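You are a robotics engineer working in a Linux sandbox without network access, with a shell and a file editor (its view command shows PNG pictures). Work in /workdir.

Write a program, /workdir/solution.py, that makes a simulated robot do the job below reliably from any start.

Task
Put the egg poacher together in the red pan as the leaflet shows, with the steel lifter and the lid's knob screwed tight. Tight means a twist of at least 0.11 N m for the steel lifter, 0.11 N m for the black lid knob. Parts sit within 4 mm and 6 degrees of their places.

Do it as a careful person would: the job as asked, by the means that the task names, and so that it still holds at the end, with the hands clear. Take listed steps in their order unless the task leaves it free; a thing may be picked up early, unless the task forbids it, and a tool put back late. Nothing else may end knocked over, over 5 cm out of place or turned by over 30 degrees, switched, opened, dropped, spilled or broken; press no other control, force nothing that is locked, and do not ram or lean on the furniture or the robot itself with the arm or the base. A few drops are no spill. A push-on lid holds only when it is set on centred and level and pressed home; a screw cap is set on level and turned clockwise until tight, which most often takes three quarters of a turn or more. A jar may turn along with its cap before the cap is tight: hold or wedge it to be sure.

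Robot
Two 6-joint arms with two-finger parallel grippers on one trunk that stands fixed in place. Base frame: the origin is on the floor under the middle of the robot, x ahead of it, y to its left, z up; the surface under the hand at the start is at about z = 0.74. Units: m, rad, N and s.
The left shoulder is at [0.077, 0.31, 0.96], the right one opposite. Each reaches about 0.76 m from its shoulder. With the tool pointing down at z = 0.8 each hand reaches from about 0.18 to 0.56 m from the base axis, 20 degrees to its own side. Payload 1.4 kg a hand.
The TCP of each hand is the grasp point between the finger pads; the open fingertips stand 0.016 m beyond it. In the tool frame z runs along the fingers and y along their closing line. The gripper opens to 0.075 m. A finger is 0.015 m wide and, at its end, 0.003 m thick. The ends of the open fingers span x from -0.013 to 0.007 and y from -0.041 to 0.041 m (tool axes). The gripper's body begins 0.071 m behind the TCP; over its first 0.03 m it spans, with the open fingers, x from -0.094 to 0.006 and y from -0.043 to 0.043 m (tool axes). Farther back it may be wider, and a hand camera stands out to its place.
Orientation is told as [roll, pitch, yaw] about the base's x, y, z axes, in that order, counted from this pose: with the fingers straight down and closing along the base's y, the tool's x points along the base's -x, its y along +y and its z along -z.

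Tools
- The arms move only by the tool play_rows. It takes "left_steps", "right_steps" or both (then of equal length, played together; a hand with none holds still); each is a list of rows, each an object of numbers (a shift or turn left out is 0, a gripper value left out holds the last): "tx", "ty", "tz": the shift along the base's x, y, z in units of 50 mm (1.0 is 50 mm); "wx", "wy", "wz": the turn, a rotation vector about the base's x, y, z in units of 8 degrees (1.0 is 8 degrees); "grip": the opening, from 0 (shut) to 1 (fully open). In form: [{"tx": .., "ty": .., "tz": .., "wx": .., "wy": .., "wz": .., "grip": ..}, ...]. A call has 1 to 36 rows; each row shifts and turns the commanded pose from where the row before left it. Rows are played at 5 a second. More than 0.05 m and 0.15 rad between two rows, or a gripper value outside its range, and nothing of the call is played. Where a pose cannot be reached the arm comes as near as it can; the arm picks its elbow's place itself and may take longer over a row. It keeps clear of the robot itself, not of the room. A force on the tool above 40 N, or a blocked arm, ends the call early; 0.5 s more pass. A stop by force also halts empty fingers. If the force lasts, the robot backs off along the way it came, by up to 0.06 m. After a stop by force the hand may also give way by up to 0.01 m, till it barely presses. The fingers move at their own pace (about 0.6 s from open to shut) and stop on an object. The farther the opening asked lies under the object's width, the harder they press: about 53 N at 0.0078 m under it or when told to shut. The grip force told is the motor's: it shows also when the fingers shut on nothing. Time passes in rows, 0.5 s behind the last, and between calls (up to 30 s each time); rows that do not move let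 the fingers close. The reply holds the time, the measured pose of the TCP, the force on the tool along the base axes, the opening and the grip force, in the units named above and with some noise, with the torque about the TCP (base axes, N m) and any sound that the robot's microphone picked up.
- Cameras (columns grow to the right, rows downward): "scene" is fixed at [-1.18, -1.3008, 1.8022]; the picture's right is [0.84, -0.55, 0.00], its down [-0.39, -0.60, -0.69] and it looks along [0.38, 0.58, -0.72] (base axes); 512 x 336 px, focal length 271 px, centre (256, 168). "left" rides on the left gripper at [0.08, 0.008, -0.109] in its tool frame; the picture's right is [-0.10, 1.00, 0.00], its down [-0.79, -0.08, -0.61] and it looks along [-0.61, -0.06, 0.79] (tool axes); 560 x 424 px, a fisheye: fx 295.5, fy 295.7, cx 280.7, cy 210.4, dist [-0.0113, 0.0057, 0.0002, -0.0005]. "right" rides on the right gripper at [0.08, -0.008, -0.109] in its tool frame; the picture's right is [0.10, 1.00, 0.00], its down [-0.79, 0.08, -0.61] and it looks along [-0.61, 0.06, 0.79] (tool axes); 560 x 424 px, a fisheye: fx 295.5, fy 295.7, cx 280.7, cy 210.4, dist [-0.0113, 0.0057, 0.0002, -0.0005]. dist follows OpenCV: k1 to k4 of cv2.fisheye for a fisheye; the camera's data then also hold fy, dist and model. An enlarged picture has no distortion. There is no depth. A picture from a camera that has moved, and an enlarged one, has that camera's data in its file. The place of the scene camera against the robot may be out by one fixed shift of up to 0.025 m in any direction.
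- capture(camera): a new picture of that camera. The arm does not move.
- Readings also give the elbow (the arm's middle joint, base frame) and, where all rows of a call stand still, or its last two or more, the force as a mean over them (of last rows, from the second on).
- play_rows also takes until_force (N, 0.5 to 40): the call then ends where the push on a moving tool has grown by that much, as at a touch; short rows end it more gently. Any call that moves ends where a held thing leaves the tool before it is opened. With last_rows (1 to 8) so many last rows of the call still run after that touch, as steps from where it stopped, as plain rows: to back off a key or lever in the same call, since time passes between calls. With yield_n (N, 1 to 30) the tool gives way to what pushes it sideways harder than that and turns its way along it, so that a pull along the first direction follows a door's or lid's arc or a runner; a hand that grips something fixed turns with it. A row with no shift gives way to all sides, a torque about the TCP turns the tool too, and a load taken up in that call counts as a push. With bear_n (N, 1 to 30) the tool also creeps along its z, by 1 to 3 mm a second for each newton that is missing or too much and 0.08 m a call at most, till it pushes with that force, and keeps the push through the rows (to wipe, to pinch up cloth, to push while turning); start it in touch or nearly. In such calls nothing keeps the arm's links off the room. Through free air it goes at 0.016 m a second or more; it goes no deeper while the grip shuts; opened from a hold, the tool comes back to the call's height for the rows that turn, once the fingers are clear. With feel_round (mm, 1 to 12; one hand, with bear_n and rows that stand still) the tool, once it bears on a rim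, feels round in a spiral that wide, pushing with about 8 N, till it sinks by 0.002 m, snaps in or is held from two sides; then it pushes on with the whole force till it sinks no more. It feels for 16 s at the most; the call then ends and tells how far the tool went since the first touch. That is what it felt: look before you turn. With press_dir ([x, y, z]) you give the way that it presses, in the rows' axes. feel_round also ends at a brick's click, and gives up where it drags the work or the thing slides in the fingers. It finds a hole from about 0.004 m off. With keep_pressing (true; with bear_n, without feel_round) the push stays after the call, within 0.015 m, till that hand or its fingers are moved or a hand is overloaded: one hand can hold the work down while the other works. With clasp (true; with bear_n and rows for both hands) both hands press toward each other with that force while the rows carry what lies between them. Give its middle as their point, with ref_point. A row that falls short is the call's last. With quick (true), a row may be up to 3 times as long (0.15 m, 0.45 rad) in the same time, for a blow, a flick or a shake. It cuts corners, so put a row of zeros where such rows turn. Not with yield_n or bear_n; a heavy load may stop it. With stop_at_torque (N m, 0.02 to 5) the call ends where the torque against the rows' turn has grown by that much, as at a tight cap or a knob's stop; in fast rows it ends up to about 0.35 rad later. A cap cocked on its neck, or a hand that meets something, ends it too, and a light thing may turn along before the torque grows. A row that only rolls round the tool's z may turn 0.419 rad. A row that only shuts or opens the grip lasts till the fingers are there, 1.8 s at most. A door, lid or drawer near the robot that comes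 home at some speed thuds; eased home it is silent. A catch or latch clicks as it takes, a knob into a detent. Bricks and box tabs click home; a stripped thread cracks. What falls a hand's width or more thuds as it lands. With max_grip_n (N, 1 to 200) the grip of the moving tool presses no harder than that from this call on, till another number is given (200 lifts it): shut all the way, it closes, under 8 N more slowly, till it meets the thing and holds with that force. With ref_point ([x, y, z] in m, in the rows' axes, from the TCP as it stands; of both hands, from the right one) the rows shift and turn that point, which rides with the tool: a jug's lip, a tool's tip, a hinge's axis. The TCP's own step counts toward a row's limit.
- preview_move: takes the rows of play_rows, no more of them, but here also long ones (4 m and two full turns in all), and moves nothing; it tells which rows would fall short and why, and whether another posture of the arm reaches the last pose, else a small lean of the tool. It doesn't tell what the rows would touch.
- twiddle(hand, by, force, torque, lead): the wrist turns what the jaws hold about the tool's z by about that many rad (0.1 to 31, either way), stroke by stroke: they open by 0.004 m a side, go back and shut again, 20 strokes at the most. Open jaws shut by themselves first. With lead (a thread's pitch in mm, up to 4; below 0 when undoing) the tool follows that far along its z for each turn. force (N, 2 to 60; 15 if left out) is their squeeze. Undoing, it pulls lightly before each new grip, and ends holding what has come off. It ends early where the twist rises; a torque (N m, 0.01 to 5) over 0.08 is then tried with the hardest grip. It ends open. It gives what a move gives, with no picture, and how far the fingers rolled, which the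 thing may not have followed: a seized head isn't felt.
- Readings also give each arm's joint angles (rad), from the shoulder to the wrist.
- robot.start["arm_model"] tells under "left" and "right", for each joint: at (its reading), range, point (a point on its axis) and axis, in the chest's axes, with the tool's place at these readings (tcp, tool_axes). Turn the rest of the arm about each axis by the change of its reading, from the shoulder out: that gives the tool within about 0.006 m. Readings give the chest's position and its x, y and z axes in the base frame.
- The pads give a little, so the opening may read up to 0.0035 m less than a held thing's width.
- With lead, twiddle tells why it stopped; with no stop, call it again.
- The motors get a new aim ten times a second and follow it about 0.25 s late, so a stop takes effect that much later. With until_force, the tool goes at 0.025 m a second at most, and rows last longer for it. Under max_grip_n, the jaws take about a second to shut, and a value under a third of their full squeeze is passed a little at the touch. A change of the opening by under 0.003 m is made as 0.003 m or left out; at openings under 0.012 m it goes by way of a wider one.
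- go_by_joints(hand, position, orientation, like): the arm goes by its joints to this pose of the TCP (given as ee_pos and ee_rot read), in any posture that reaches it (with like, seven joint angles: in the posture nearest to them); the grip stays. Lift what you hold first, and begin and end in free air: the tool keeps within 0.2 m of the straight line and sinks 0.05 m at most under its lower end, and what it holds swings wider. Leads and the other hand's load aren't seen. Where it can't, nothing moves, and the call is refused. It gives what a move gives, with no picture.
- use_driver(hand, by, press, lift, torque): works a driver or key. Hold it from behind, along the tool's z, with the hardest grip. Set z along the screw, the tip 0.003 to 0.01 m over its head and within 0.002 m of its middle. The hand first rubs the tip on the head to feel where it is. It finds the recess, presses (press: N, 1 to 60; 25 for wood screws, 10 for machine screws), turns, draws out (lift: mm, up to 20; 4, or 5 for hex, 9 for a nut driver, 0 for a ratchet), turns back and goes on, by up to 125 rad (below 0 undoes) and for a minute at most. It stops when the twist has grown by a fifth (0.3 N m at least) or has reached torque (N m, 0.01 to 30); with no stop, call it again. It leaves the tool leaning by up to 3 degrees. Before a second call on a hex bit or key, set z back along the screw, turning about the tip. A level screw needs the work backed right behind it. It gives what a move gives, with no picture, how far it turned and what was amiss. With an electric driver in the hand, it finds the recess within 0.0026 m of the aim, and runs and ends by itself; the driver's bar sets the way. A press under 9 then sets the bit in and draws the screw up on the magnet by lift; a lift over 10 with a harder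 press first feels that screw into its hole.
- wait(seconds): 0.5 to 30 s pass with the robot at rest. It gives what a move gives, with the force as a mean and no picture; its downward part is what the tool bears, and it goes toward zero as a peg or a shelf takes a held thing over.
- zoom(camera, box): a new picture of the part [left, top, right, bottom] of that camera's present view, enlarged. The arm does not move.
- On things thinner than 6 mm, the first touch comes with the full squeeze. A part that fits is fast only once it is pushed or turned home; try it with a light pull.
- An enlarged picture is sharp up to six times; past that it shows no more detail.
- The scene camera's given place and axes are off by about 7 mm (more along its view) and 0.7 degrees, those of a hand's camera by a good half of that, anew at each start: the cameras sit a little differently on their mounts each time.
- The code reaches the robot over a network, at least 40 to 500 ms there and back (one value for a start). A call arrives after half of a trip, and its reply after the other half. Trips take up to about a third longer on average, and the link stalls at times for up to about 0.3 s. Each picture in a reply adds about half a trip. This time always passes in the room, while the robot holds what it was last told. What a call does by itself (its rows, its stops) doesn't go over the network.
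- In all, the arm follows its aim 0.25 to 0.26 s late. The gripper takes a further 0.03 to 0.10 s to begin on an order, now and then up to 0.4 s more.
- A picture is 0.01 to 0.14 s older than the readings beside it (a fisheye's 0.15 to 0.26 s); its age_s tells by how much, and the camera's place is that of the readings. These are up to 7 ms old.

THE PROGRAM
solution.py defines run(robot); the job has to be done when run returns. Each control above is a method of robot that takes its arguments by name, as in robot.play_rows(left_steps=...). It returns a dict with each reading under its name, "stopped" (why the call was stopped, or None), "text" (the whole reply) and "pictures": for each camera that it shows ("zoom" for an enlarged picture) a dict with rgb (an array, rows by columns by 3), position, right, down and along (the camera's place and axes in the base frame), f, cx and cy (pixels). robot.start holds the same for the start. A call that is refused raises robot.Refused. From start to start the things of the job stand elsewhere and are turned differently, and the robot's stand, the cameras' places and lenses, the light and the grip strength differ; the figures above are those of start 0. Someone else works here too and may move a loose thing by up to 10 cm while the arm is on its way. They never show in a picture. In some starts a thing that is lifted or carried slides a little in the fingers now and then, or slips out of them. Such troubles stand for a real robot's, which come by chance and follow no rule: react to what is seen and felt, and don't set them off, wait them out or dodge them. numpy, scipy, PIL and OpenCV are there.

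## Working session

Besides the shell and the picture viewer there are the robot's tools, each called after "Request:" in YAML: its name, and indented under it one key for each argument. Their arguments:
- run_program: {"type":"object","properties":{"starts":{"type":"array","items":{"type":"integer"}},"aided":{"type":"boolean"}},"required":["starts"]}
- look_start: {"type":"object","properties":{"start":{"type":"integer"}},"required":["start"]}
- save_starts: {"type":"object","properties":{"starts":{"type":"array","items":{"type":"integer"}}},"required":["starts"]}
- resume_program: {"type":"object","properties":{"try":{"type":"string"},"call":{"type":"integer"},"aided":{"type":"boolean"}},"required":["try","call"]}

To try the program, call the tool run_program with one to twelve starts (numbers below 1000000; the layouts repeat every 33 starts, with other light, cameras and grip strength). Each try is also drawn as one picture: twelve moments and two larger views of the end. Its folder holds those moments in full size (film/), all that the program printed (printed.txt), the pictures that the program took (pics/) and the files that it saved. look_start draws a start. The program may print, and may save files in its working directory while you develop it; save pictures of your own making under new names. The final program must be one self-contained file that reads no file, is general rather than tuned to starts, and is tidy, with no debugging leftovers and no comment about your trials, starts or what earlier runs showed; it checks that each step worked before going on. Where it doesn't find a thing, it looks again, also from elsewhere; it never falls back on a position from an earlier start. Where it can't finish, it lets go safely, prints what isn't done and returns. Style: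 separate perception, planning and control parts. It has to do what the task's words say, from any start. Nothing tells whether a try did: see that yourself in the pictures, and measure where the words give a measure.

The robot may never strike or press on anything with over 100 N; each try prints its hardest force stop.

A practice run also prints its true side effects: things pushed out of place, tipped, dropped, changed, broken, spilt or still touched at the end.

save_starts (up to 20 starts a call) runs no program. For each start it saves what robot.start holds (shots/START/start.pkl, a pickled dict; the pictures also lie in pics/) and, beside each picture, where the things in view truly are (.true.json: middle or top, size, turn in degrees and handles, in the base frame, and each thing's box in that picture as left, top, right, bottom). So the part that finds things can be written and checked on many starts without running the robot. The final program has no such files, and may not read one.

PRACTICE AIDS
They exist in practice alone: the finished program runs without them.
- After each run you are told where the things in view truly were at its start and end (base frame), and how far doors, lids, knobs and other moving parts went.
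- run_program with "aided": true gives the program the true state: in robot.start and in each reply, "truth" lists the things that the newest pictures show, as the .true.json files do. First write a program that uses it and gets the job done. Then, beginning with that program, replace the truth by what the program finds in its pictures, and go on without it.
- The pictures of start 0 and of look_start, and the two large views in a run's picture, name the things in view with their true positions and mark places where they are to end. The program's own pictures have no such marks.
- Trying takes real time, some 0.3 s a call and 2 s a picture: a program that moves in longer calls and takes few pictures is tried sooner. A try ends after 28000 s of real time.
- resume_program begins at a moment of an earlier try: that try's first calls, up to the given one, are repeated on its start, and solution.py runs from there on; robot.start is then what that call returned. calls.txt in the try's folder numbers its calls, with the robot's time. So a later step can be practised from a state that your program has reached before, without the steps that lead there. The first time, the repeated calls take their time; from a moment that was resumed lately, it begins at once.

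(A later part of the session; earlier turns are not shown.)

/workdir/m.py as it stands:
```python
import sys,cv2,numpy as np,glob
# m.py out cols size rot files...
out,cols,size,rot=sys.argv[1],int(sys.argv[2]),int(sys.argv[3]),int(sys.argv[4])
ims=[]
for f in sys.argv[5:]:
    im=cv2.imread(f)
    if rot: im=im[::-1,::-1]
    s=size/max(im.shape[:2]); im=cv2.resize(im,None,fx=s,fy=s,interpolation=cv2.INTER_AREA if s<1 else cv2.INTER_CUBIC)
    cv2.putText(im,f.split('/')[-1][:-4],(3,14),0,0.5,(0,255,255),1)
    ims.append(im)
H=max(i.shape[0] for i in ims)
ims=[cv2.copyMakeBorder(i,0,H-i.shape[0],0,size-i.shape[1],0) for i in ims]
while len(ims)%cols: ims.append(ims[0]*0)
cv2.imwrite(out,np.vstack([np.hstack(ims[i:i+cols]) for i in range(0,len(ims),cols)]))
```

```bash
cd /workdir; python3 m.py v/a.png 3 640 0 runs/005_start14/pics/*.png; python3 - <<'E'
import pickle,numpy as np
for s in range(33):
    st=pickle.load(open(f'shots/{s}/start.pkl','rb'))
    p=st['pictures']
    print(s,p['scene']['position'],p['scene']['f'],p['left']['f'],p['right']['f'],p['left']['rgb'].shape,st['chest position'],end=' | ' if s%2==0 else '\n')
E
```

```text
0 [-1.18   -1.3008  1.8022] 271.2 295.5 295.5 (424, 560, 3) [-0.0, 0.0001, 0.9601] | 1 [-0.1888  1.0364  1.6735] 276.9 295.5 295.5 (424, 560, 3) [-0.0001, -0.0002, 0.96]
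2 [-0.4595 -1.8769  2.1383] 379.7 295.5 295.5 (424, 560, 3) [-0.0, -0.0, 0.9599] | 3 [-0.6923 -1.9767  1.8471] 388.9 295.5 295.5 (424, 560, 3) [-0.0, -0.0001, 0.9599]
4 [-1.1063  0.6981  2.3018] 350.3 295.5 295.5 (424, 560, 3) [0.0001, 0.0001, 0.96] | 5 [-1.1359  0.8597  1.5221] 269.7 295.5 295.5 (424, 560, 3) [-0.0, -0.0002, 0.9601]
6 [-0.3594  1.0562  1.7583] 272.0 295.5 295.5 (424, 560, 3) [-0.0001, -0.0001, 0.96] | 7 [0.0026 1.0364 1.7737] 279.4 295.5 295.5 (424, 560, 3) [0.0, -0.0001, 0.96]
8 [-0.7185  0.5278  2.1827] 288.4 295.5 295.5 (424, 560, 3) [0.0001, -0.0, 0.96] | 9 [-0.1238  0.766   1.9683] 278.2 295.5 295.5 (424, 560, 3) [-0.0, 0.0001, 0.96]
10 [-1.1326  0.6635  1.8465] 276.1 295.5 295.5 (424, 560, 3) [0.0002, 0.0001, 0.96] | 11 [0.0216 1.0903 1.7026] 297.1 295.5 295.5 (424, 560, 3) [0.0001, 0.0001, 0.96]
12 [-0.0204  0.5123  2.1921] 270.3 295.5 295.5 (424, 560, 3) [0.0001, -0.0002, 0.96] | 13 [-0.2316  0.8309  2.0378] 282.5 295.5 295.5 (424, 560, 3) [-0.0001, -0.0, 0.9601]
14 [-0.0094  0.6638  2.2138] 239.7 295.5 295.5 (424, 560, 3) [0.0001, 0.0, 0.9601] | 15 [-0.8313  0.5764  2.116 ] 286.7 295.5 295.5 (424, 560, 3) [-0.0, 0.0, 0.96]
16 [-0.1459  1.0889  1.859 ] 304.6 295.5 295.5 (424, 560, 3) [-0.0, -0.0001, 0.9601] | 17 [0.0584 0.6511 2.1601] 250.5 295.5 295.5 (424, 560, 3) [-0.0002, 0.0002, 0.9598]
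18 [-1.0396 -1.0731  2.0904] 215.7 295.5 295.5 (424, 560, 3) [-0.0, -0.0001, 0.9601] | 19 [-0.3547  0.8064  2.0705] 279.9 295.5 295.5 (424, 560, 3) [-0.0, -0.0, 0.96]
20 [0.1417 0.9195 1.7842] 279.1 295.5 295.5 (424, 560, 3) [0.0001, -0.0, 0.9601] | 21 [-0.8474  0.8414  1.7028] 280.3 295.5 295.5 (424, 560, 3) [0.0002, 0.0001, 0.96]
22 [-1.3086 -1.3854  2.2662] 300.8 295.5 295.5 (424, 560, 3) [0.0001, -0.0, 0.9599] | 23 [-0.7457  0.5878  2.0959] 289.6 295.5 295.5 (424, 560, 3) [-0.0, 0.0, 0.96]
24 [-0.2853  0.7762  1.9817] 280.1 295.5 295.5 (424, 560, 3) [-0.0001, 0.0, 0.96] | 25 [-0.0534  0.9656  1.7054] 285.5 295.5 295.5 (424, 560, 3) [-0.0001, 0.0, 0.96]
26 [-0.2672  1.115   1.7391] 284.8 295.5 295.5 (424, 560, 3) [0.0, 0.0002, 0.9599] | 27 [0.1119 1.0062 1.7134] 288.5 295.5 295.5 (424, 560, 3) [0.0, 0.0, 0.96]
28 [-0.0295  0.5117  2.1844] 243.8 295.5 295.5 (424, 560, 3) [-0.0, -0.0, 0.96] | 29 [-0.4396 -1.6671  1.6822] 284.1 295.5 295.5 (424, 560, 3) [0.0001, 0.0, 0.9599]
30 [-0.3795 -1.862   1.8878] 365.4 295.5 295.5 (424, 560, 3) [0.0003, -0.0002, 0.9601] | 31 [-0.7105  0.7089  2.095 ] 304.7 295.5 295.5 (424, 560, 3) [-0.0, 0.0001, 0.9599]
32 [-0.318  -1.9331  1.8551] 359.2 295.5 295.5 (424, 560, 3) [0.0, 0.0001, 0.9598] | 
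```

View /workdir/v/a.png

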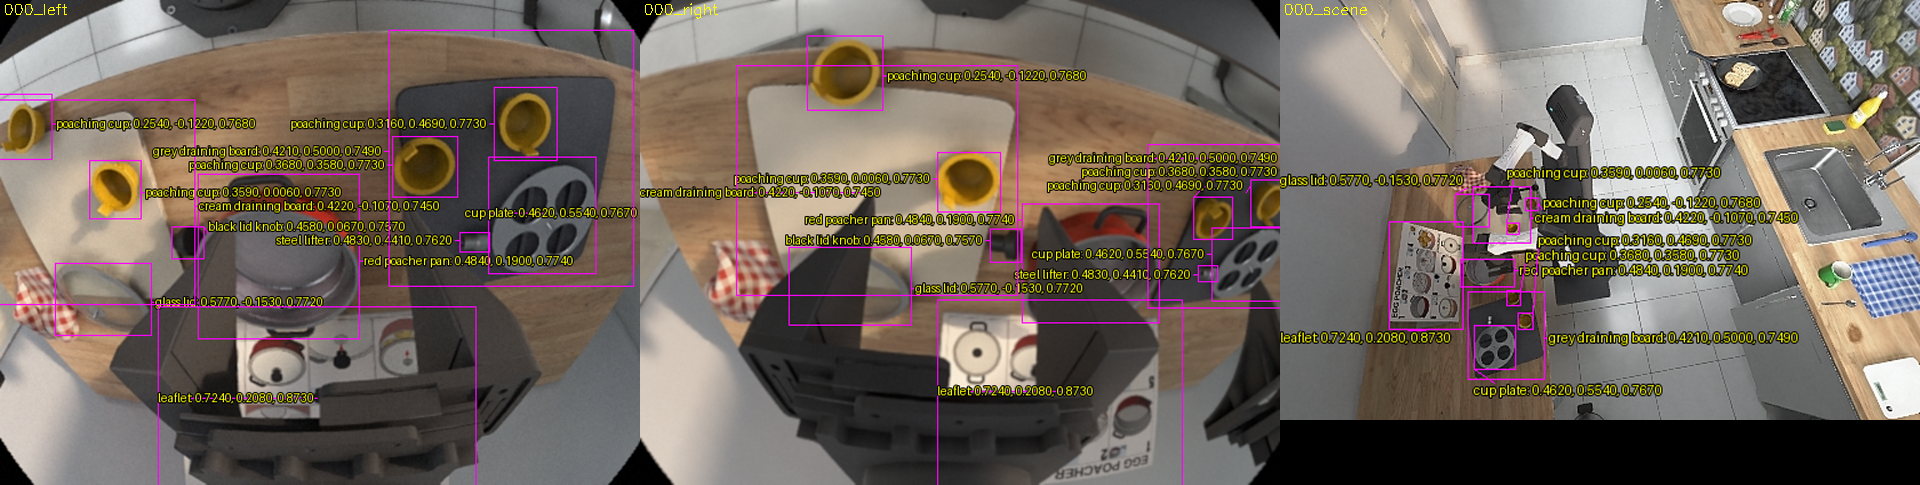

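```bash
cd /workdir; cat > kin.py <<'E'
import numpy as np
from scipy.spatial.transform import Rotation as Rot
UP=np.array([0,0,1.])
TOOL0=np.diag([-1.,1,-1])
def rotv(v): return Rot.from_rotvec(v).as_matrix()
def logr(R): return Rot.from_matrix(R).as_rotvec()
def Rz(a): c,s=np.cos(a),np.sin(a); return np.array([[c,-s,0],[s,c,0],[0,0,1.]])
def Ry(a): c,s=np.cos(a),np.sin(a); return np.array([[c,0,s],[0,1,0],[-s,0,c]])
def Rx(a): c,s=np.cos(a),np.sin(a); return np.array([[1,0,0],[0,c,-s],[0,s,c]])
def T(R=np.eye(3),p=(0,0,0)):
    M=np.eye(4);M[:3,:3]=R;M[:3,3]=p;return M
def tool(p,yaw=0,pitch=0):
    return T(Rz(yaw)@Ry(-pitch)@TOOL0,p)
# canonical joints: pan, shoulder, elbow, wrist pitch, wrist side, roll
LO=np.array([-2.583,-1.535,0.035,-1.535,-1.535,-2.059]);HI=np.array([2.583,2.059,3.054,1.535,1.535,2.059])
def base(h): return np.array([0.06,0.3 if h=='left' else -0.3,0.96])
def canon(h,q):
    q=np.delete(np.array(q,float),2); q[4]-=np.pi/2
    if h=='left': q*=[-1,1,1,1,-1,-1]
    return q
def frames(h,q):
    F=[T(Rz(q[0]),base(h))]
    F.append(F[-1]@T(Ry(q[1]),(0.02,0,0)))
    F.append(F[-1]@T(Ry(q[2]),(0,0,0.264)))
    F.append(F[-1]@T(Ry(q[3]),(-0.06,0,0.245)))
    F.append(F[-1]@T(Rx(q[4]),(0,0,0.074)))
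    F.append(F[-1]@T(Rz(q[5])))
    F.append(F[-1]@T(p=(0.044,0,0.1664)))
    return F
def fk(h,q): return frames(h,q)[-1]
LF=np.hypot(0.06,0.245);AF=np.arctan2(0.06,0.245)
def ik(h,M):
    R=M[:3,:3];W=M[:3,3]-R@[0.044,0,0.1664]-base(h)
    q1=np.arctan2(W[1],W[0]);Q=Rz(-q1)@R;z=Q[:,2]
    q5=-np.arcsin(np.clip(z[1],-1,1));s=np.arctan2(z[0],z[2])%(2*np.pi)
    X=Rx(-q5)@Ry(-s)@Q;q6=np.arctan2(X[1,0],X[0,0])
    r=np.hypot(W[0],W[1])-0.02-0.074*np.sin(s);hh=W[2]-0.074*np.cos(s)
    c=(r*r+hh*hh-0.264**2-LF**2)/(2*0.264*LF)
    if abs(c)>1: return None
    e=np.arccos(c);q2=np.arctan2(r,hh)-np.arctan2(LF*np.sin(e),0.264+LF*np.cos(e));q3=e+AF
    return np.array([q1,q2,q3,s-q2-q3,q5,q6])
def ok(q,m=0.03): return q is not None and np.all(q>LO+m) and np.all(q<HI-m) and q[2]>AF+0.2
def read(r,h): return T(Rot.from_euler('xyz',r[h+'_ee_rot']).as_matrix()@TOOL0,r[h+'_ee_pos'])
E
python3 - <<'E'
from kin import *
import pickle
np.set_printoptions(precision=4,suppress=True,linewidth=150)
for s in (0,1,5,14):
    st=pickle.load(open(f'shots/{s}/start.pkl','rb'))
    for h in ('left','right'):
        q=canon(h,st[h+'_joint angles']);M=read(st,h);F=fk(h,q)
        print(F[:3,3]-M[:3,3],logr(F[:3,:3]@M[:3,:3].T),ik(h,M)-q)
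for z in (0.78,0.80,0.86,0.9,0.95):
  for pit in (0,10,15,20,30,40):
    o=[]
    for yaw in (0,30,45,60,90,110):
        best=0
        for r in np.arange(0.3,0.8,0.005):
            if ok(ik('left',tool((0.06+r,0.3,z),np.radians(yaw),np.radians(pit)))): best=r
        o.append(best)
    print(z,pit,np.array(o))
E
```

```text
[ 0.0005 -0.0002 -0.0003] [ 0.0008 -0.0006 -0.001 ] [ 0.0016 -0.0001 -0.0008  0.0018  0.0004  0.0007]
[-0.0002 -0.0004  0.    ] [-0.0019  0.0004  0.    ] [-0.      0.0004 -0.0004 -0.0013 -0.0015 -0.    ]
[-0.  0.  0.] [-0.0004 -0.0003 -0.    ] [-0.0001  0.0007 -0.0006  0.0004 -0.0002 -0.0001]
[-0.      0.0002  0.    ] [ 0.0009 -0.0012  0.    ] [-0.0005  0.0011 -0.0012  0.0016  0.0002 -0.0005]
[-0.0005  0.0001 -0.0004] [-0.0015  0.0018  0.    ] [-0.0014 -0.0009 -0.0009 -0.0006 -0.0003 -0.0014]
[ 0.0001 -0.0002  0.0005] [ 0.0011 -0.0024  0.    ] [ 0.0009  0.0025 -0.0009  0.0011  0.0003  0.0009]
[ 0.0004  0.0002 -0.0003] [0.0002 0.0001 0.003 ] [-0.0013 -0.0012 -0.0001  0.0012  0.0002  0.0017]
[-0.0002 -0.0001 -0.0002] [-0.0003 -0.0007 -0.001 ] [-0.0005  0.0014 -0.0026  0.0015 -0.0007 -0.0015]
0.78 0 [0.485 0.49  0.495 0.505 0.525 0.54 ]
0.78 10 [0.525 0.525 0.525 0.525 0.525 0.53 ]
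0.78 15 [0.545 0.545 0.54  0.535 0.525 0.52 ]
0.78 20 [0.57  0.565 0.555 0.545 0.525 0.51 ]
0.78 30 [0.61  0.6   0.585 0.565 0.52  0.   ]
0.78 40 [0.65  0.635 0.615 0.585 0.515 0.   ]
0.8 0 [0.48  0.485 0.495 0.5   0.525 0.54 ]
0.8 10 [0.525 0.525 0.525 0.525 0.525 0.525]
0.8 15 [0.545 0.54  0.54  0.535 0.525 0.515]
0.8 20 [0.565 0.56  0.555 0.545 0.525 0.505]
0.8 30 [0.61  0.595 0.585 0.565 0.52  0.   ]
0.8 40 [0.65  0.635 0.61  0.585 0.515 0.   ]
0.86 0 [0.47  0.475 0.48  0.49  0.51  0.525]
0.86 10 [0.51  0.51  0.51  0.51  0.51  0.505]
0.86 15 [0.53  0.53  0.525 0.52  0.51  0.495]
0.86 20 [0.55  0.545 0.54  0.53  0.51  0.48 ]
0.86 30 [0.595 0.585 0.57  0.55  0.5   0.   ]
0.86 40 [0.64 0.62 0.6  0.57 0.49 0.  ]
0.9 0 [0.45  0.455 0.46  0.47  0.49  0.505]
0.9 10 [0.495 0.495 0.495 0.495 0.49  0.48 ]
0.9 15 [0.515 0.515 0.51  0.505 0.49  0.47 ]
0.9 20 [0.54  0.535 0.525 0.515 0.485 0.45 ]
0.9 30 [0.585 0.57  0.56  0.54  0.48  0.   ]
0.9 40 [0.63  0.61  0.59  0.56  0.465 0.   ]
0.95 0 [0.41  0.415 0.42  0.43  0.45  0.465]
0.95 10 [0.47  0.47  0.465 0.465 0.45  0.435]
0.95 15 [0.495 0.49  0.49  0.48  0.445 0.415]
0.95 20 [0.515 0.51  0.505 0.495 0.445 0.39 ]
0.95 30 [0.565 0.55  0.535 0.515 0.43  0.   ]
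0.95 40 [0.61 0.59 0.57 0.54 0.41 0.  ]
```

```bash
cd /workdir; cat > dev.py <<'E'
import pickle
LOG=[]
def save(): pickle.dump(LOG,open('log.pkl','wb'))
def project(pic,P):
    d=np.atleast_2d(P)-pic['position']
    x,y,z=d@pic['right'],d@pic['down'],d@pic['along']
    if pic.get('model')=='fisheye':
        r=np.hypot(x,y);t=np.arctan2(r,z);k=pic['dist']
        td=t*(1+k[0]*t**2+k[1]*t**4+k[2]*t**6+k[3]*t**8)
        return np.stack([pic['cx']+pic['f']*td*x/r,pic['cy']+pic['fy']*td*y/r],1)
    return np.stack([pic['cx']+pic['f']*x/z,pic['cy']+pic['f']*y/z],1)
def row(A,B):
    return dict(zip(['tx','ty','tz','wx','wy','wz'],map(float,np.r_[(B[:3,3]-A[:3,3])/0.05,logr(B[:3,:3]@A[:3,:3].T)/np.radians(8)])))
class A:
    def __init__(s,robot,h):
        s.r=robot;s.h=h; s.cmd=read(robot.start,h); s.last=robot.start
    def play(s,rows,**k):
        s.last=r=s.r.play_rows(**{s.h+'_steps':rows},**k)
        short=[l for l in r['text'].split('\n') if 'reach' in l]
        if short or r['stopped']: print('!!',r['stopped'],short); s.cmd=read(r,s.h)
        return r
    def go(s,M,grip=None,step=0.04,still=2,**k):
        q0=ik(s.h,s.cmd);q1=ik(s.h,M)
        if not ok(q1): print('unreachable',M[:3,3],q1); return None
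        for n in range(1,100):
            P=[s.cmd]+[fk(s.h,q0+(q1-q0)*(i+1)/n) for i in range(n)]
            rows=[row(a,b) for a,b in zip(P,P[1:])]
            if all(np.hypot.reduce([r['tx'],r['ty'],r['tz']])*0.05<step and np.hypot.reduce([r['wx'],r['wy'],r['wz']])*8<7.5 for r in rows): break
        if grip is not None: rows[0]['grip']=grip
        s.cmd=M.copy()
        r=s.play(rows+[{}]*still,**k); s.show(M); return r
    def show(s,M):
        N=read(s.last,s.h)
        print(s.h,'t',s.last['time'],M[:3,3].round(3),'err',((N[:3,3]-M[:3,3])*1000).round(1),np.degrees(logr(N[:3,:3]@M[:3,:3].T)).round(1),'F',s.last.get(s.h+'_mean force',s.last[s.h+'_ft_force']),s.last[s.h+'_moment'],s.last[s.h+'_grip_width'],s.last[s.h+'_grip_force'])
    def line(s,M,grip=None,step=0.02,still=1,**k):
        d=np.linalg.norm(M[:3,3]-s.cmd[:3,3]);w=np.linalg.norm(logr(M[:3,:3]@s.cmd[:3,:3].T))
        n=int(max(1,np.ceil(d/step),np.ceil(w/0.12)))
        rw={a:b/n for a,b in row(s.cmd,M).items()}
        if grip is not None: rw['grip']=grip
        s.cmd=M.copy()
        r=s.play([rw]*n+[{}]*still,**k); s.show(M); return r
    def grip(s,g,**k):
        r=s.play([{'grip':g},{}],**k); s.show(s.cmd); return r
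    def log(s,pic,tag,r):
        LOG.append(dict(h=s.h,tag=tag,pic=pic,q=canon(s.h,s.last[s.h+'_joint angles']),M=read(s.last,s.h),w=s.last[s.h+'_grip_width'],truth=r.get('truth')))
    def cap(s,tag=''):
        r=s.r.capture(camera=s.h); s.pic=r['pictures'][s.h]; s.log(s.pic,tag,r); return s.pic
    def zoombox(s,box,tag=''):
        r=s.r.zoom(camera=s.h,box=box); s.log(r['pictures']['zoom'],tag,r); return r['pictures']['zoom']
    def zoom(s,P,rad,tag=''):
        u,v=project(s.pic,P)[0]; h=rad/np.linalg.norm(np.array(P)-s.pic['position'])*295
        return s.zoombox([int(max(0,u-h)),int(max(0,v-h)),int(min(560,u+h)),int(min(424,v+h))],tag)
D=np.radians
def truth(robot):
    t=robot.start['truth']; t=t['things'] if isinstance(t,dict) else t
    o={}
    for x in t: o.setdefault(x['name'],[]).append(x)
    return o
E
cat kin.py dev.py > solution.py; cat >> solution.py <<'E'
def run(robot):
    print(robot.start['truth'])
    L=A(robot,'left');R=A(robot,'right')
    pan=np.array(truth(robot)['red poacher pan'][0]['centre'])
    for a,o,sg in ((L,R,1),(R,L,-1)):
        o.go(tool((0.28,-sg*0.4,1.0),0,D(10)))
        for (x,y,z,yaw,pit) in [(.36,.5,.98,20,10),(.36,.3,.98,0,10),(.36,.1,.98,-30,10),(.36,-.05,.98,-45,10),(.36,.1,.98,-100,10),(.36,.1,.98,40,10),
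               (.45,.05,.92,-30,15),(.52,.1,.92,-25,25),(.45,.2,.9,-100,0),(.45,.2,.9,70,0),(.45,.2,.9,0,0),(.35,.2,.9,0,30),(.35,.2,.9,0,-20),(.35,.2,.92,-80,-20),(.35,.2,.92,-80,25),(.35,.2,.92,70,25),(.35,.2,.92,70,-20),
               (.5,.42,.9,15,15),(.55,.42,.92,15,30),(.42,.45,.88,-60,5),(.3,.3,.88,0,0),(.36,.3,.98,0,10)]:
            if a.go(tool((x,sg*y,z),sg*D(yaw),D(pit))): a.cap('cal')
    save()
E
```

```text
(no output)
```

Request:
run_program:
  starts: [0,1,2]
  aided: true

```text
start 0: the program ran to its end; ended at 130 s after 86 calls; force stops 0; side effects: none; picture: runs/006_start0/film.png
truly, at the start (base frame, m): red poacher pan middle [0.484, 0.09, 0.774], turned -90.0 degrees; cup plate middle [0.485, 0.445, 0.767], turned -88.0 degrees; poaching cup middle [0.33, 0.277, 0.773], turned 139.0 degrees; poaching cup middle [0.282, 0.173, 0.763], turned 163.0 degrees; poaching cup middle [0.267, -0.24, 0.767], turned 77.0 degrees; poaching cup middle [0.26, -0.07, 0.763], turned 46.0 degrees; glass lid middle [0.485, -0.251, 0.773], turned -90.0 degrees; steel lifter middle [0.433, 0.306, 0.762], turned 102.0 degrees; black lid knob middle [0.514, -0.095, 0.767], turned 46.0 degrees; cream draining board middle [0.439, -0.205, 0.745], turned -90.0 degrees; grey draining board middle [0.44, 0.395, 0.749], turned -88.0 degrees
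truly, at the end (base frame, m): red poacher pan middle [0.484, 0.09, 0.774], turned -90.0 degrees; cup plate middle [0.485, 0.445, 0.767], turned -88.0 degrees; poaching cup middle [0.33, 0.277, 0.773], turned 139.0 degrees; poaching cup middle [0.282, 0.173, 0.763], turned 163.0 degrees; poaching cup middle [0.267, -0.24, 0.767], turned 77.0 degrees; poaching cup middle [0.26, -0.07, 0.763], turned 46.0 degrees; glass lid middle [0.485, -0.251, 0.773], turned -90.0 degrees; steel lifter middle [0.433, 0.306, 0.762], turned 102.0 degrees; black lid knob middle [0.514, -0.095, 0.767], turned 46.0 degrees; cream draining board middle [0.439, -0.205, 0.745], turned -90.0 degrees; grey draining board middle [0.44, 0.395, 0.749], turned -88.0 degrees; napkin middle [0.627, -0.47, 0.763], its own corners [[0.633, -0.485, 0.741], [0.69, -0.551, 0.745], [0.702, -0.479, 0.771], [0.507, -0.383, 0.743]], 23% lying open
 0.2 0.2] F [0.62, -0.01, 0.17] [0.01, 0.02, 0.0] 0.0751 0.0
right t 73.5 [ 0.36 -0.1   0.98] err [-1.7  0.6  0.6] [ 0.1 -0.4 -0.1] F [-1.21, -0.4, -0.24] [0.03, -0.01, -0.02] 0.0751 0.1
unreachable [0.36 0.05 0.98] [0.85984087 0.98065253 0.34582045 1.64106041 0.01291526 0.07331584]
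right t 76.6 [ 0.36 -0.1   0.98] err [ 0.4 -0.8 -0.7] [-0.3 -0.3 -0.5] F [0.58, 0.04, 0.27] [0.0, -0.03, 0.01] 0.0751 0.0
right t 81.5 [ 0.36 -0.1   0.98] err [-1.1  0.7  0. ] [0.1 0.1 0.3] F [-0.04, -0.01, 0.2] [0.01, -0.02, 0.0] 0.0751 0.1
right t 84.7 [ 0.45 -0.05  0.92] err [ 0.1 -1.8  1.9] [-0.2 -0.2 -0.3] F [-1.56, -1.24, -0.57] [0.0, 0.01, -0.06] 0.0751 0.0
right t 86.4 [ 0.52 -0.1   0.92] err [-1.1  0.8 -1. ] [-0.3  0.3 -0.2] F [0.16, -0.16, 0.27] [0.01, -0.03, 0.03] 0.0751 0.1
right t 89.7 [ 0.45 -0.2   0.9 ] err [-1.   0.6 -1.7] [-0.   0.2 -0. ] F [0.01, 0.32, -0.03] [0.02, 0.04, -0.01] 0.0751 0.0
right t 95.5 [ 0.45 -0.2   0.9 ] err [-1.1  0.9  0.5] [ 0.1 -0.1  0.3] F [0.26, 0.06, 0.07] [0.0, -0.01, 0.02] 0.0751 0.1
right t 98.6 [ 0.45 -0.2   0.9 ] err [-0.2  0.1  1.3] [-0.  -0.2 -0.3] F [-0.38, 0.11, -0.2] [-0.02, 0.0, 0.0] 0.0751 0.1
right t 100.7 [ 0.35 -0.2   0.9 ] err [ 0.3 -1.1  0. ] [0.  0.5 0. ] F [0.58, -0.08, 0.17] [0.02, -0.02, 0.03] 0.0751 0.0
right t 103.2 [ 0.35 -0.2   0.9 ] err [-1.3  0.4  1.2] [ 0.  -0.4  0.1] F [-1.2, -0.26, 0.09] [0.02, 0.01, 0.0] 0.0751 0.1
right t 106.5 [ 0.35 -0.2   0.92] err [-1.  -0.6 -0.8] [ 0.2  0.4 -0.4] F [0.31, 0.67, 0.1] [0.0, 0.01, 0.01] 0.0751 0.1
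right t 109.0 [ 0.35 -0.2   0.92] err [-1.2 -0.3 -0.4] [-0.4  0.3 -0. ] F [0.72, -0.18, 0.05] [0.0, 0.01, -0.01] 0.0751 0.0
right t 114.6 [ 0.35 -0.2   0.92] err [-0.9 -0.6  0.6] [0.4 0.1 0.5] F [-0.37, -0.5, -0.27] [0.02, -0.02, -0.03] 0.0751 0.2
right t 117.1 [ 0.35 -0.2   0.92] err [-1.5  0.4  0.7] [-0.3 -0.1  0.1] F [-0.69, 0.28, -0.36] [-0.02, -0.04, 0.02] 0.0751 0.0
right t 120.2 [ 0.5  -0.42  0.9 ] err [-1.4  1.8  1.7] [-0.  -0.  -0.1] F [-0.88, 0.07, -0.01] [-0.01, 0.02, 0.0] 0.0751 0.1
right t 121.9 [ 0.55 -0.42  0.92] err [-0.4 -1.5 -2.5] [0.1 0.5 0.1] F [1.72, -0.32, 0.57] [-0.02, 0.02, 0.0] 0.0751 0.0
right t 125.2 [ 0.42 -0.45  0.88] err [ 0.   0.6 -0.8] [-0.1 -0.1  0.2] F [0.95, -0.4, -0.07] [-0.01, 0.01, 0.0] 0.0751 0.1
right t 128.2 [ 0.3  -0.3   0.88] err [-0.8 -0.9  0. ] [0.1 0.3 0.2] F [0.81, -0.22, 0.11] [-0.01, 0.04, 0.0] 0.0751 0.1
right t 129.9 [ 0.36 -0.3   0.98] err [-0.3 -0.5  0.2] [-0.   0.2  0.2] F [-0.57, 0.34, -0.35] [0.0, -0.02, 0.03] 0.0751 0.1

start 1: the program ran to its end; ended at 162 s after 86 calls; force stops 0; side effects: none; picture: runs/006_start1/film.png
truly, at the start (base frame, m): red poacher pan middle [0.534, 0.09, 0.774], turned -90.0 degrees; cup plate middle [0.515, 0.417, 0.767], turned -85.0 degrees; poaching cup middle [0.538, 0.263, 0.773], turned -88.0 degrees; poaching cup middle [0.36, 0.286, 0.773], turned 102.0 degrees; poaching cup middle [0.333, -0.075, 0.773], turned -5.0 degrees; poaching cup middle [0.479, -0.072, 0.773], turned 168.0 degrees; glass lid middle [0.537, -0.24, 0.773], turned -87.0 degrees; steel lifter middle [0.381, 0.087, 0.752], turned -75.0 degrees; black lid knob middle [0.605, -0.067, 0.767], turned 160.0 degrees; cream draining board middle [0.488, -0.196, 0.745],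 turned -87.0 degrees; grey draining board middle [0.471, 0.365, 0.749], turned -85.0 degrees
truly, at the end (base frame, m): red poacher pan middle [0.534, 0.09, 0.774], turned -90.0 degrees; cup plate middle [0.515, 0.417, 0.767], turned -85.0 degrees; poaching cup middle [0.538, 0.263, 0.773], turned -88.0 degrees; poaching cup middle [0.36, 0.286, 0.773], turned 102.0 degrees; poaching cup middle [0.333, -0.075, 0.773], turned -5.0 degrees; poaching cup middle [0.479, -0.072, 0.773], turned 168.0 degrees; glass lid middle [0.537, -0.24, 0.773], turned -87.0 degrees; steel lifter middle [0.381, 0.087, 0.752], turned -75.0 degrees; black lid knob middle [0.605, -0.067, 0.767], turned 160.0 degrees; cream draining board middle [0.488, -0.196, 0.745], turned -87.0 degrees; grey draining board middle [0.471, 0.365, 0.749], turned -85.0 degrees; napkin middle [0.676, -0.47, 0.763], its own corners [[0.683, -0.485, 0.741], [0.739, -0.551, 0.745], [0.752, -0.479, 0.771], [0.557, -0.383, 0.743]], 23% lying open
.9] [0.1 0.  0. ] F [1.04, 0.22, 0.24] [-0.01, 0.0, -0.02] 0.075 0.1
right t 91.9 [ 0.36 -0.1   0.98] err [-2.7 -0.8  1.5] [ 0.4 -0.3  0.1] F [-0.82, -0.19, -0.91] [-0.03, 0.0, 0.03] 0.075 0.1
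unreachable [0.36 0.05 0.98] [0.85984087 0.98065253 0.34582045 1.64106041 0.01291526 0.07331584]
right t 95.6 [ 0.36 -0.1   0.98] err [ 0.1 -1.3  0.2] [ 0.1  0.2 -0.2] F [-0.34, -0.13, -0.12] [0.06, -0.02, -0.01] 0.075 0.0
right t 101.3 [ 0.36 -0.1   0.98] err [-0.2  0.9  0.3] [ 0.2 -0.1  0.3] F [-0.13, 0.26, -0.12] [0.01, 0.04, -0.02] 0.075 0.0
right t 105.1 [ 0.45 -0.05  0.92] err [ 0.2 -1.   1.3] [ 0.1 -0.  -0.2] F [-1.78, -1.22, -0.34] [0.01, -0.04, 0.0] 0.075 0.1
right t 107.5 [ 0.52 -0.1   0.92] err [-0.6 -2.  -1.2] [-0.3  0.1 -0.2] F [0.89, 0.27, 0.26] [0.0, -0.02, -0.01] 0.075 0.0
right t 111.6 [ 0.45 -0.2   0.9 ] err [-0.9  1.2 -2.2] [0.1 0.2 0. ] F [1.46, 0.76, -0.11] [-0.01, -0.01, -0.01] 0.075 0.0
right t 118.2 [ 0.45 -0.2   0.9 ] err [-1.1  0.7 -0.1] [0.1 0.  0.3] F [-0.26, 0.43, -0.1] [0.0, -0.02, 0.0] 0.075 0.1
right t 121.9 [ 0.45 -0.2   0.9 ] err [ 0.2 -0.1  1.1] [ 0.1 -0.1 -0.1] F [-1.79, -0.44, -0.36] [0.01, 0.02, 0.06] 0.075 0.0
right t 124.7 [ 0.35 -0.2   0.9 ] err [ 0.9  0.5 -0.6] [ 0.2 -0.   0.3] F [0.46, -0.2, -0.22] [-0.01, 0.01, -0.03] 0.075 0.0
right t 127.9 [ 0.35 -0.2   0.9 ] err [-0.8  0.6  0.3] [-0.2 -0.3  0.1] F [-0.75, -0.26, -0.19] [0.02, -0.03, 0.0] 0.075 0.0
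right t 131.9 [ 0.35 -0.2   0.92] err [-1.8 -0.5 -0.3] [-0.   0.4 -0.3] F [-0.29, 0.08, -0.2] [0.05, -0.01, -0.04] 0.075 0.1
right t 135.2 [ 0.35 -0.2   0.92] err [ 0.1  0.2 -1.2] [-0.1  0.  -0.1] F [0.69, -0.26, -0.06] [0.0, -0.01, 0.0] 0.075 0.2
right t 141.3 [ 0.35 -0.2   0.92] err [-0.5 -1.   0.5] [0.4 0.1 0.1] F [-0.6, 0.04, 0.0] [0.02, 0.0, 0.0] 0.075 0.0
right t 144.5 [ 0.35 -0.2   0.92] err [-1.7 -0.6  0.1] [-0.2 -0.3  0.2] F [-0.73, 0.05, -0.15] [-0.01, 0.04, 0.02] 0.075 0.1
right t 148.3 [ 0.5  -0.42  0.9 ] err [-4.5  0.2  1.3] [ 0.2 -0.2  0. ] F [-0.8, -0.13, -0.37] [0.0, -0.01, 0.0] 0.075 0.0
right t 150.7 [ 0.55 -0.42  0.92] err [-1.5 -2.  -0.6] [0.1 0.4 0.4] F [1.2, -0.4, 0.26] [0.01, 0.01, 0.03] 0.075 0.0
right t 154.7 [ 0.42 -0.45  0.88] err [-0.2 -0.7 -1.8] [-0.1  0.4 -0.2] F [0.93, -0.2, 0.23] [-0.01, 0.03, -0.02] 0.075 0.1
right t 158.3 [ 0.3  -0.3   0.88] err [-0.1 -1.   0.5] [0.3 0.1 0.1] F [0.58, 0.1, 0.12] [0.01, -0.01, -0.03] 0.075 0.0
right t 160.8 [ 0.36 -0.3   0.98] err [-0.4  0.   1. ] [0.1 0.2 0.3] F [-0.58, -0.19, -0.48] [0.0, 0.02, 0.0] 0.075 0.0

start 2: the program ran to its end; ended at 156 s after 86 calls; force stops 0; side effects: none; picture: runs/006_start2/film.png
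truly, at the start (base frame, m): red poacher pan middle [0.515, -0.001, 0.774], turned -86.0 degrees; cup plate middle [0.51, 0.35, 0.767], turned -89.0 degrees; poaching cup middle [0.455, 0.163, 0.773], turned 112.0 degrees; poaching cup middle [0.329, 0.262, 0.773], turned -76.0 degrees; poaching cup middle [0.325, -0.086, 0.763], turned 86.0 degrees; poaching cup middle [0.389, -0.231, 0.773], turned -6.0 degrees; glass lid middle [0.535, -0.351, 0.773], turned -90.0 degrees; steel lifter middle [0.555, 0.235, 0.762], turned -12.0 degrees; black lid knob middle [0.573, -0.163, 0.767], turned 87.0 degrees; grey draining board middle [0.463, 0.302, 0.749], turned -89.0 degrees; cream draining board middle [0.489, -0.305, 0.745], turned -90.0 degrees
truly, at the end (base frame, m): red poacher pan middle [0.515, -0.001, 0.774], turned -86.0 degrees; cup plate middle [0.51, 0.35, 0.767], turned -89.0 degrees; poaching cup middle [0.455, 0.163, 0.773], turned 112.0 degrees; poaching cup middle [0.329, 0.262, 0.773], turned -76.0 degrees; poaching cup middle [0.325, -0.086, 0.763], turned 86.0 degrees; poaching cup middle [0.389, -0.231, 0.773], turned -6.0 degrees; glass lid middle [0.535, -0.351, 0.773], turned -90.0 degrees; steel lifter middle [0.555, 0.235, 0.762], turned -12.0 degrees; black lid knob middle [0.573, -0.163, 0.767], turned 87.0 degrees; cream draining board middle [0.489, -0.305, 0.745], turned -90.0 degrees; grey draining board middle [0.463, 0.302, 0.749], turned -89.0 degrees
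[0.01, -0.01, 0.04] 0.0751 0.1
right t 88.4 [ 0.36 -0.1   0.98] err [ 0.5 -1.9  2.3] [ 0.4 -0.3  0.2] F [-0.78, -0.12, -0.61] [0.02, 0.0, -0.02] 0.0751 0.1
unreachable [0.36 0.05 0.98] [0.85984087 0.98065253 0.34582045 1.64106041 0.01291526 0.07331584]
right t 92.1 [ 0.36 -0.1   0.98] err [ 1.4 -0.6 -0.5] [ 0.1 -0.1 -0.1] F [0.3, 0.19, 0.31] [-0.05, 0.01, 0.01] 0.0751 0.1
right t 97.6 [ 0.36 -0.1   0.98] err [-1.   0.8 -0.8] [ 0.1 -0.1  0.3] F [-0.81, -0.45, -0.69] [0.01, 0.03, -0.03] 0.0751 0.1
right t 101.4 [ 0.45 -0.05  0.92] err [-0.5 -2.5  2.6] [-0.2  0.1 -0.1] F [-1.54, -0.85, -0.47] [-0.03, -0.01, 0.05] 0.0751 0.1
right t 103.7 [ 0.52 -0.1   0.92] err [-1.4 -2.9 -0.4] [-0.3  0.2 -0.2] F [1.16, 0.54, -0.09] [-0.04, -0.05, -0.03] 0.0751 0.1
right t 107.6 [ 0.45 -0.2   0.9 ] err [ 0.1 -0.9 -2.1] [-0.   0.3 -0. ] F [-0.08, -0.01, -0.23] [-0.03, 0.0, 0.0] 0.0751 0.1
right t 113.9 [ 0.45 -0.2   0.9 ] err [-1.1  1.1 -1.6] [-0.1  0.2  0.3] F [0.96, 0.66, -0.03] [0.03, 0.02, -0.02] 0.0751 0.1
right t 117.6 [ 0.45 -0.2   0.9 ] err [-0.3 -0.5  0.9] [-0.  -0.1 -0.2] F [-1.34, -0.06, -0.67] [0.0, 0.0, 0.01] 0.0751 0.1
right t 120.4 [ 0.35 -0.2   0.9 ] err [-0.6  1.1  0.1] [ 0.1 -0.   0.3] F [0.27, -0.53, 0.13] [0.0, 0.03, -0.03] 0.0751 0.2
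right t 123.5 [ 0.35 -0.2   0.9 ] err [-1.4  1.6  1.4] [-0.1 -0.1 -0.1] F [-0.73, -0.36, -0.25] [-0.03, 0.01, 0.0] 0.0751 0.1
right t 127.4 [ 0.35 -0.2   0.92] err [-0.2  0.7 -1.2] [-0.2  0.3 -0.2] F [0.94, 0.38, 0.16] [0.01, 0.03, -0.02] 0.0751 0.1
right t 130.6 [ 0.35 -0.2   0.92] err [-0.1  0.4 -0.4] [-0.3  0.3  0.1] F [0.83, 0.32, 0.46] [-0.03, 0.02, 0.0] 0.0751 0.1
right t 136.7 [ 0.35 -0.2   0.92] err [-0.4  0.   0. ] [ 0.1 -0.1  0.2] F [-0.57, -0.24, 0.22] [-0.02, -0.02, 0.02] 0.0751 0.0
right t 139.8 [ 0.35 -0.2   0.92] err [-0.1  0.2  0.3] [ 0.  -0.4 -0.2] F [0.01, -0.01, 0.11] [-0.04, 0.02, 0.0] 0.0751 0.1
right t 143.5 [ 0.5  -0.42  0.9 ] err [-0.5  1.5  0.8] [ 0.   0.1 -0. ] F [-0.74, -0.02, -0.22] [-0.01, -0.01, -0.01] 0.0751 0.0
right t 145.8 [ 0.55 -0.42  0.92] err [-0.7 -0.2 -3.2] [0.2 0.3 0.4] F [0.99, -0.41, 0.39] [0.0, -0.03, 0.01] 0.0751 0.1
right t 149.7 [ 0.42 -0.45  0.88] err [ 0.2 -0.9 -1. ] [ 0.1  0.1 -0.2] F [1.16, -0.41, -0.12] [0.0, -0.02, -0.02] 0.0751 0.1
right t 153.2 [ 0.3  -0.3   0.88] err [ 0.5 -1.6 -1.8] [ 0.2 -0.1  0.3] F [0.51, 0.11, 0.35] [0.0, 0.0, 0.01] 0.0751 0.0
right t 155.6 [ 0.36 -0.3   0.98] err [ 1.7  0.2 -1.4] [ 0.3 -0.   0.2] F [0.16, -0.07, 0.34] [0.0, -0.02, -0.01] 0.0751 0.0
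```

```bash
cd /workdir; ls runs runs/006*; tail -n +2 runs/006*/printed.txt | cut -c1-150 | head -30
```

```text
runs:
003_start0
004_start0
005_start14
006_start0
006_start1
006_start2

runs/006_start0:
calls.txt
film
film.png
log.pkl
pics
printed.txt
solution.py

runs/006_start1:
calls.txt
film
film.png
log.pkl
pics
printed.txt
solution.py

runs/006_start2:
calls.txt
film
film.png
log.pkl
pics
printed.txt
solution.py
==> runs/006_start0/printed.txt <==
right t 2.6 [ 0.28 -0.4   1.  ] err [ 0.1 -0.3  0.4] [-0.1  0.3  0.2] F [0.22, -0.25, 0.32] [0.01, 0.06, 0.02] 0.0751 0.1
left t 4.2 [0.36 0.5  0.98] err [ 0.4 -0.1  1.6] [ 0.3 -0.2 -0.4] F [-1.0, -0.16, -0.99] [0.04, 0.01, -0.01] 0.0751 0.1
left t 6.5 [0.36 0.3  0.98] err [ 0.7 -0.4 -1. ] [-0.3  0.1 -0.2] F [0.87, -0.06, 0.36] [0.04, -0.01, 0.0] 0.0751 0.2
left t 8.8 [0.36 0.1  0.98] err [-0.8 -0.8  0.3] [-0.1 -0.  -0. ] F [-1.38, 0.17, -0.79] [-0.03, -0.01, -0.01] 0.0751 0.0
unreachable [ 0.36 -0.05  0.98] [-0.85984087  0.98065253  0.34582045  1.64106041 -0.01291526 -0.07331584]
left t 11.9 [0.36 0.1  0.98] err [ 1.   0.3 -0.8] [0.  0.1 0.3] F [-0.14, -0.22, 0.36] [0.02, 0.01, 0.0] 0.0751 0.1
left t 16.9 [0.36 0.1  0.98] err [-0.5 -1.  -0.8] [-0.1 -0.  -0.1] F [0.07, -0.04, -0.65] [0.0, 0.01, 0.02] 0.0751 0.1
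left t 20.0 [0.45 0.05 0.92] err [0.2 1.3 1.4] [ 0.1 -0.1  0.2] F [-1.19, 0.73, -0.45] [0.02, 0.03, 0.02] 0.0751 0.1
left t 21.7 [0.52 0.1  0.92] err [-0.8  0.1 -3. ] [0.2 0.4 0.2] F [0.14, 0.15, -0.24] [0.03, -0.03, 0.01] 0.0751 0.1
left t 25.0 [0.45 0.2  0.9 ] err [ 0.4 -1.8 -1.8] [0.2 0.3 0. ] F [0.73, -0.46, 0.19] [0.0, -0.01, 0.03] 0.0751 0.1
left t 30.8 [0.45 0.2  0.9 ] err [-0.2 -0.9  0.2] [ 0.   0.1 -0.3] F [-0.01, -0.1, -0.31] [0.0, -0.01, -0.01] 0.0751 0.1
left t 33.9 [0.45 0.2  0.9 ] err [ 0.5 -0.2  0.6] [ 0.1 -0.3  0.1] F [0.35, 0.12, 0.28] [-0.01, 0.02, 0.03] 0.0751 0.0
left t 36.0 [0.35 0.2  0.9 ] err [ 0.2  1.1 -0.1] [-0.1  0.1  0.1] F [0.3, -0.23, 0.15] [0.01, -0.01, 0.0] 0.0751 0.1
left t 38.5 [0.35 0.2  0.9 ] err [-0.1 -0.5  0.7] [ 0.1 -0.4 -0. ] F [-0.72, 0.06, -0.17] [0.0, 0.01, 0.0] 0.0751 0.0
left t 41.8 [0.35 0.2  0.92] err [-0.3  0.2 -0.9] [-0.   0.2  0.2] F [0.69, -0.72, -0.22] [0.02, -0.04, -0.03] 0.0751 0.0
left t 44.4 [0.35 0.2  0.92] err [ 0.  -0.9 -1. ] [0.1 0.3 0.1] F [0.45, 0.13, -0.13] [-0.01, 0.01, -0.01] 0.0751 0.0
left t 49.9 [0.35 0.2  0.92] err [-0.1  0.2 -0.3] [-0.1  0.1 -0.3] F [-0.4, 0.12, -0.33] [0.02, 0.01, -0.04] 0.0751 0.0
left t 52.4 [0.35 0.2  0.92] err [-0.4 -0.7 -0.3] [ 0.3 -0.1 -0.2] F [-0.59, 0.05, -0.13] [0.01, 0.01, 0.01] 0.0751 0.0
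left t 55.5 [0.5  0.42 0.9 ] err [ 0.3 -2.1  1.6] [-0.3  0.  -0.2] F [-1.74, -0.66, -0.25] [-0.02, -0.01, 0.01] 0.0751 0.1
left t 57.2 [0.55 0.42 0.92] err [-0.4  0.9 -1.9] [-0.3  0.4 -0.2] F [0.33, 0.08, 0.4] [-0.04, -0.01, -0.02] 0.0751 0.1
left t 60.5 [0.42 0.45 0.88] err [ 0.6 -0.4 -2. ] [-0.1  0.1  0.2] F [1.05, 0.31, -0.09] [0.0, 0.02, 0.0] 0.0751 0.1
left t 63.4 [0.3  0.3  0.88] err [-0.2  0.3  0.2] [-0.3  0.1 -0.1] F [0.32, -0.06, -0.15] [0.01, 0.0, 0.02] 0.0751 0.1
left t 65.2 [0.36 0.3  0.98] err [ 0.8 -0.5 -0.8] [-0.2  0.2 -0. ] F [0.33, -0.05, 0.52] [0.01, 0.02, 0.03] 0.0751 0.0
left t 67.1 [0.28 0.4  1.  ] err [ 1.3  0.2 -0.2] [-0.   0.   0.1] F [0.33, 0.01, 0.02] [0.0, -0.06, 0.02] 0.0751 0.0
right t 68.9 [ 0.36 -0.5   0.98] err [-0.6  0.5  0.4] [-0.1 -0.2  0.4] F [-0.53, 0.33, -0.66] [-0.02, 0.01, 0.02] 0.0751 0.0
right t 71.2 [ 0.36 -0.3   0.98] err [ 0.3 -1.  -0.1] [0.3 0.2 0.2] F [0.62, -0.01, 0.17] [0.01, 0.02, 0.0] 0.0751 0.0
right t 73.5 [ 0.36 -0.1   0.98] err [-1.7  0.6  0.6] [ 0.1 -0.4 -0.1] F [-1.21, -0.4, -0.24] [0.03, -0.01, -0.02] 0.0751 0.1
unreachable [0.36 0.05 0.98] [0.85984087 0.98065253 0.34582045 1.64106041 0.01291526 0.07331584]
right t 76.6 [ 0.36 -0.1   0.98] err [ 0.4 -0.8 -0.7] [-0.3 -0.3 -0.5] F [0.58, 0.04, 0.27] [0.0, -0.03, 0.01] 0.0751 0.0
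```

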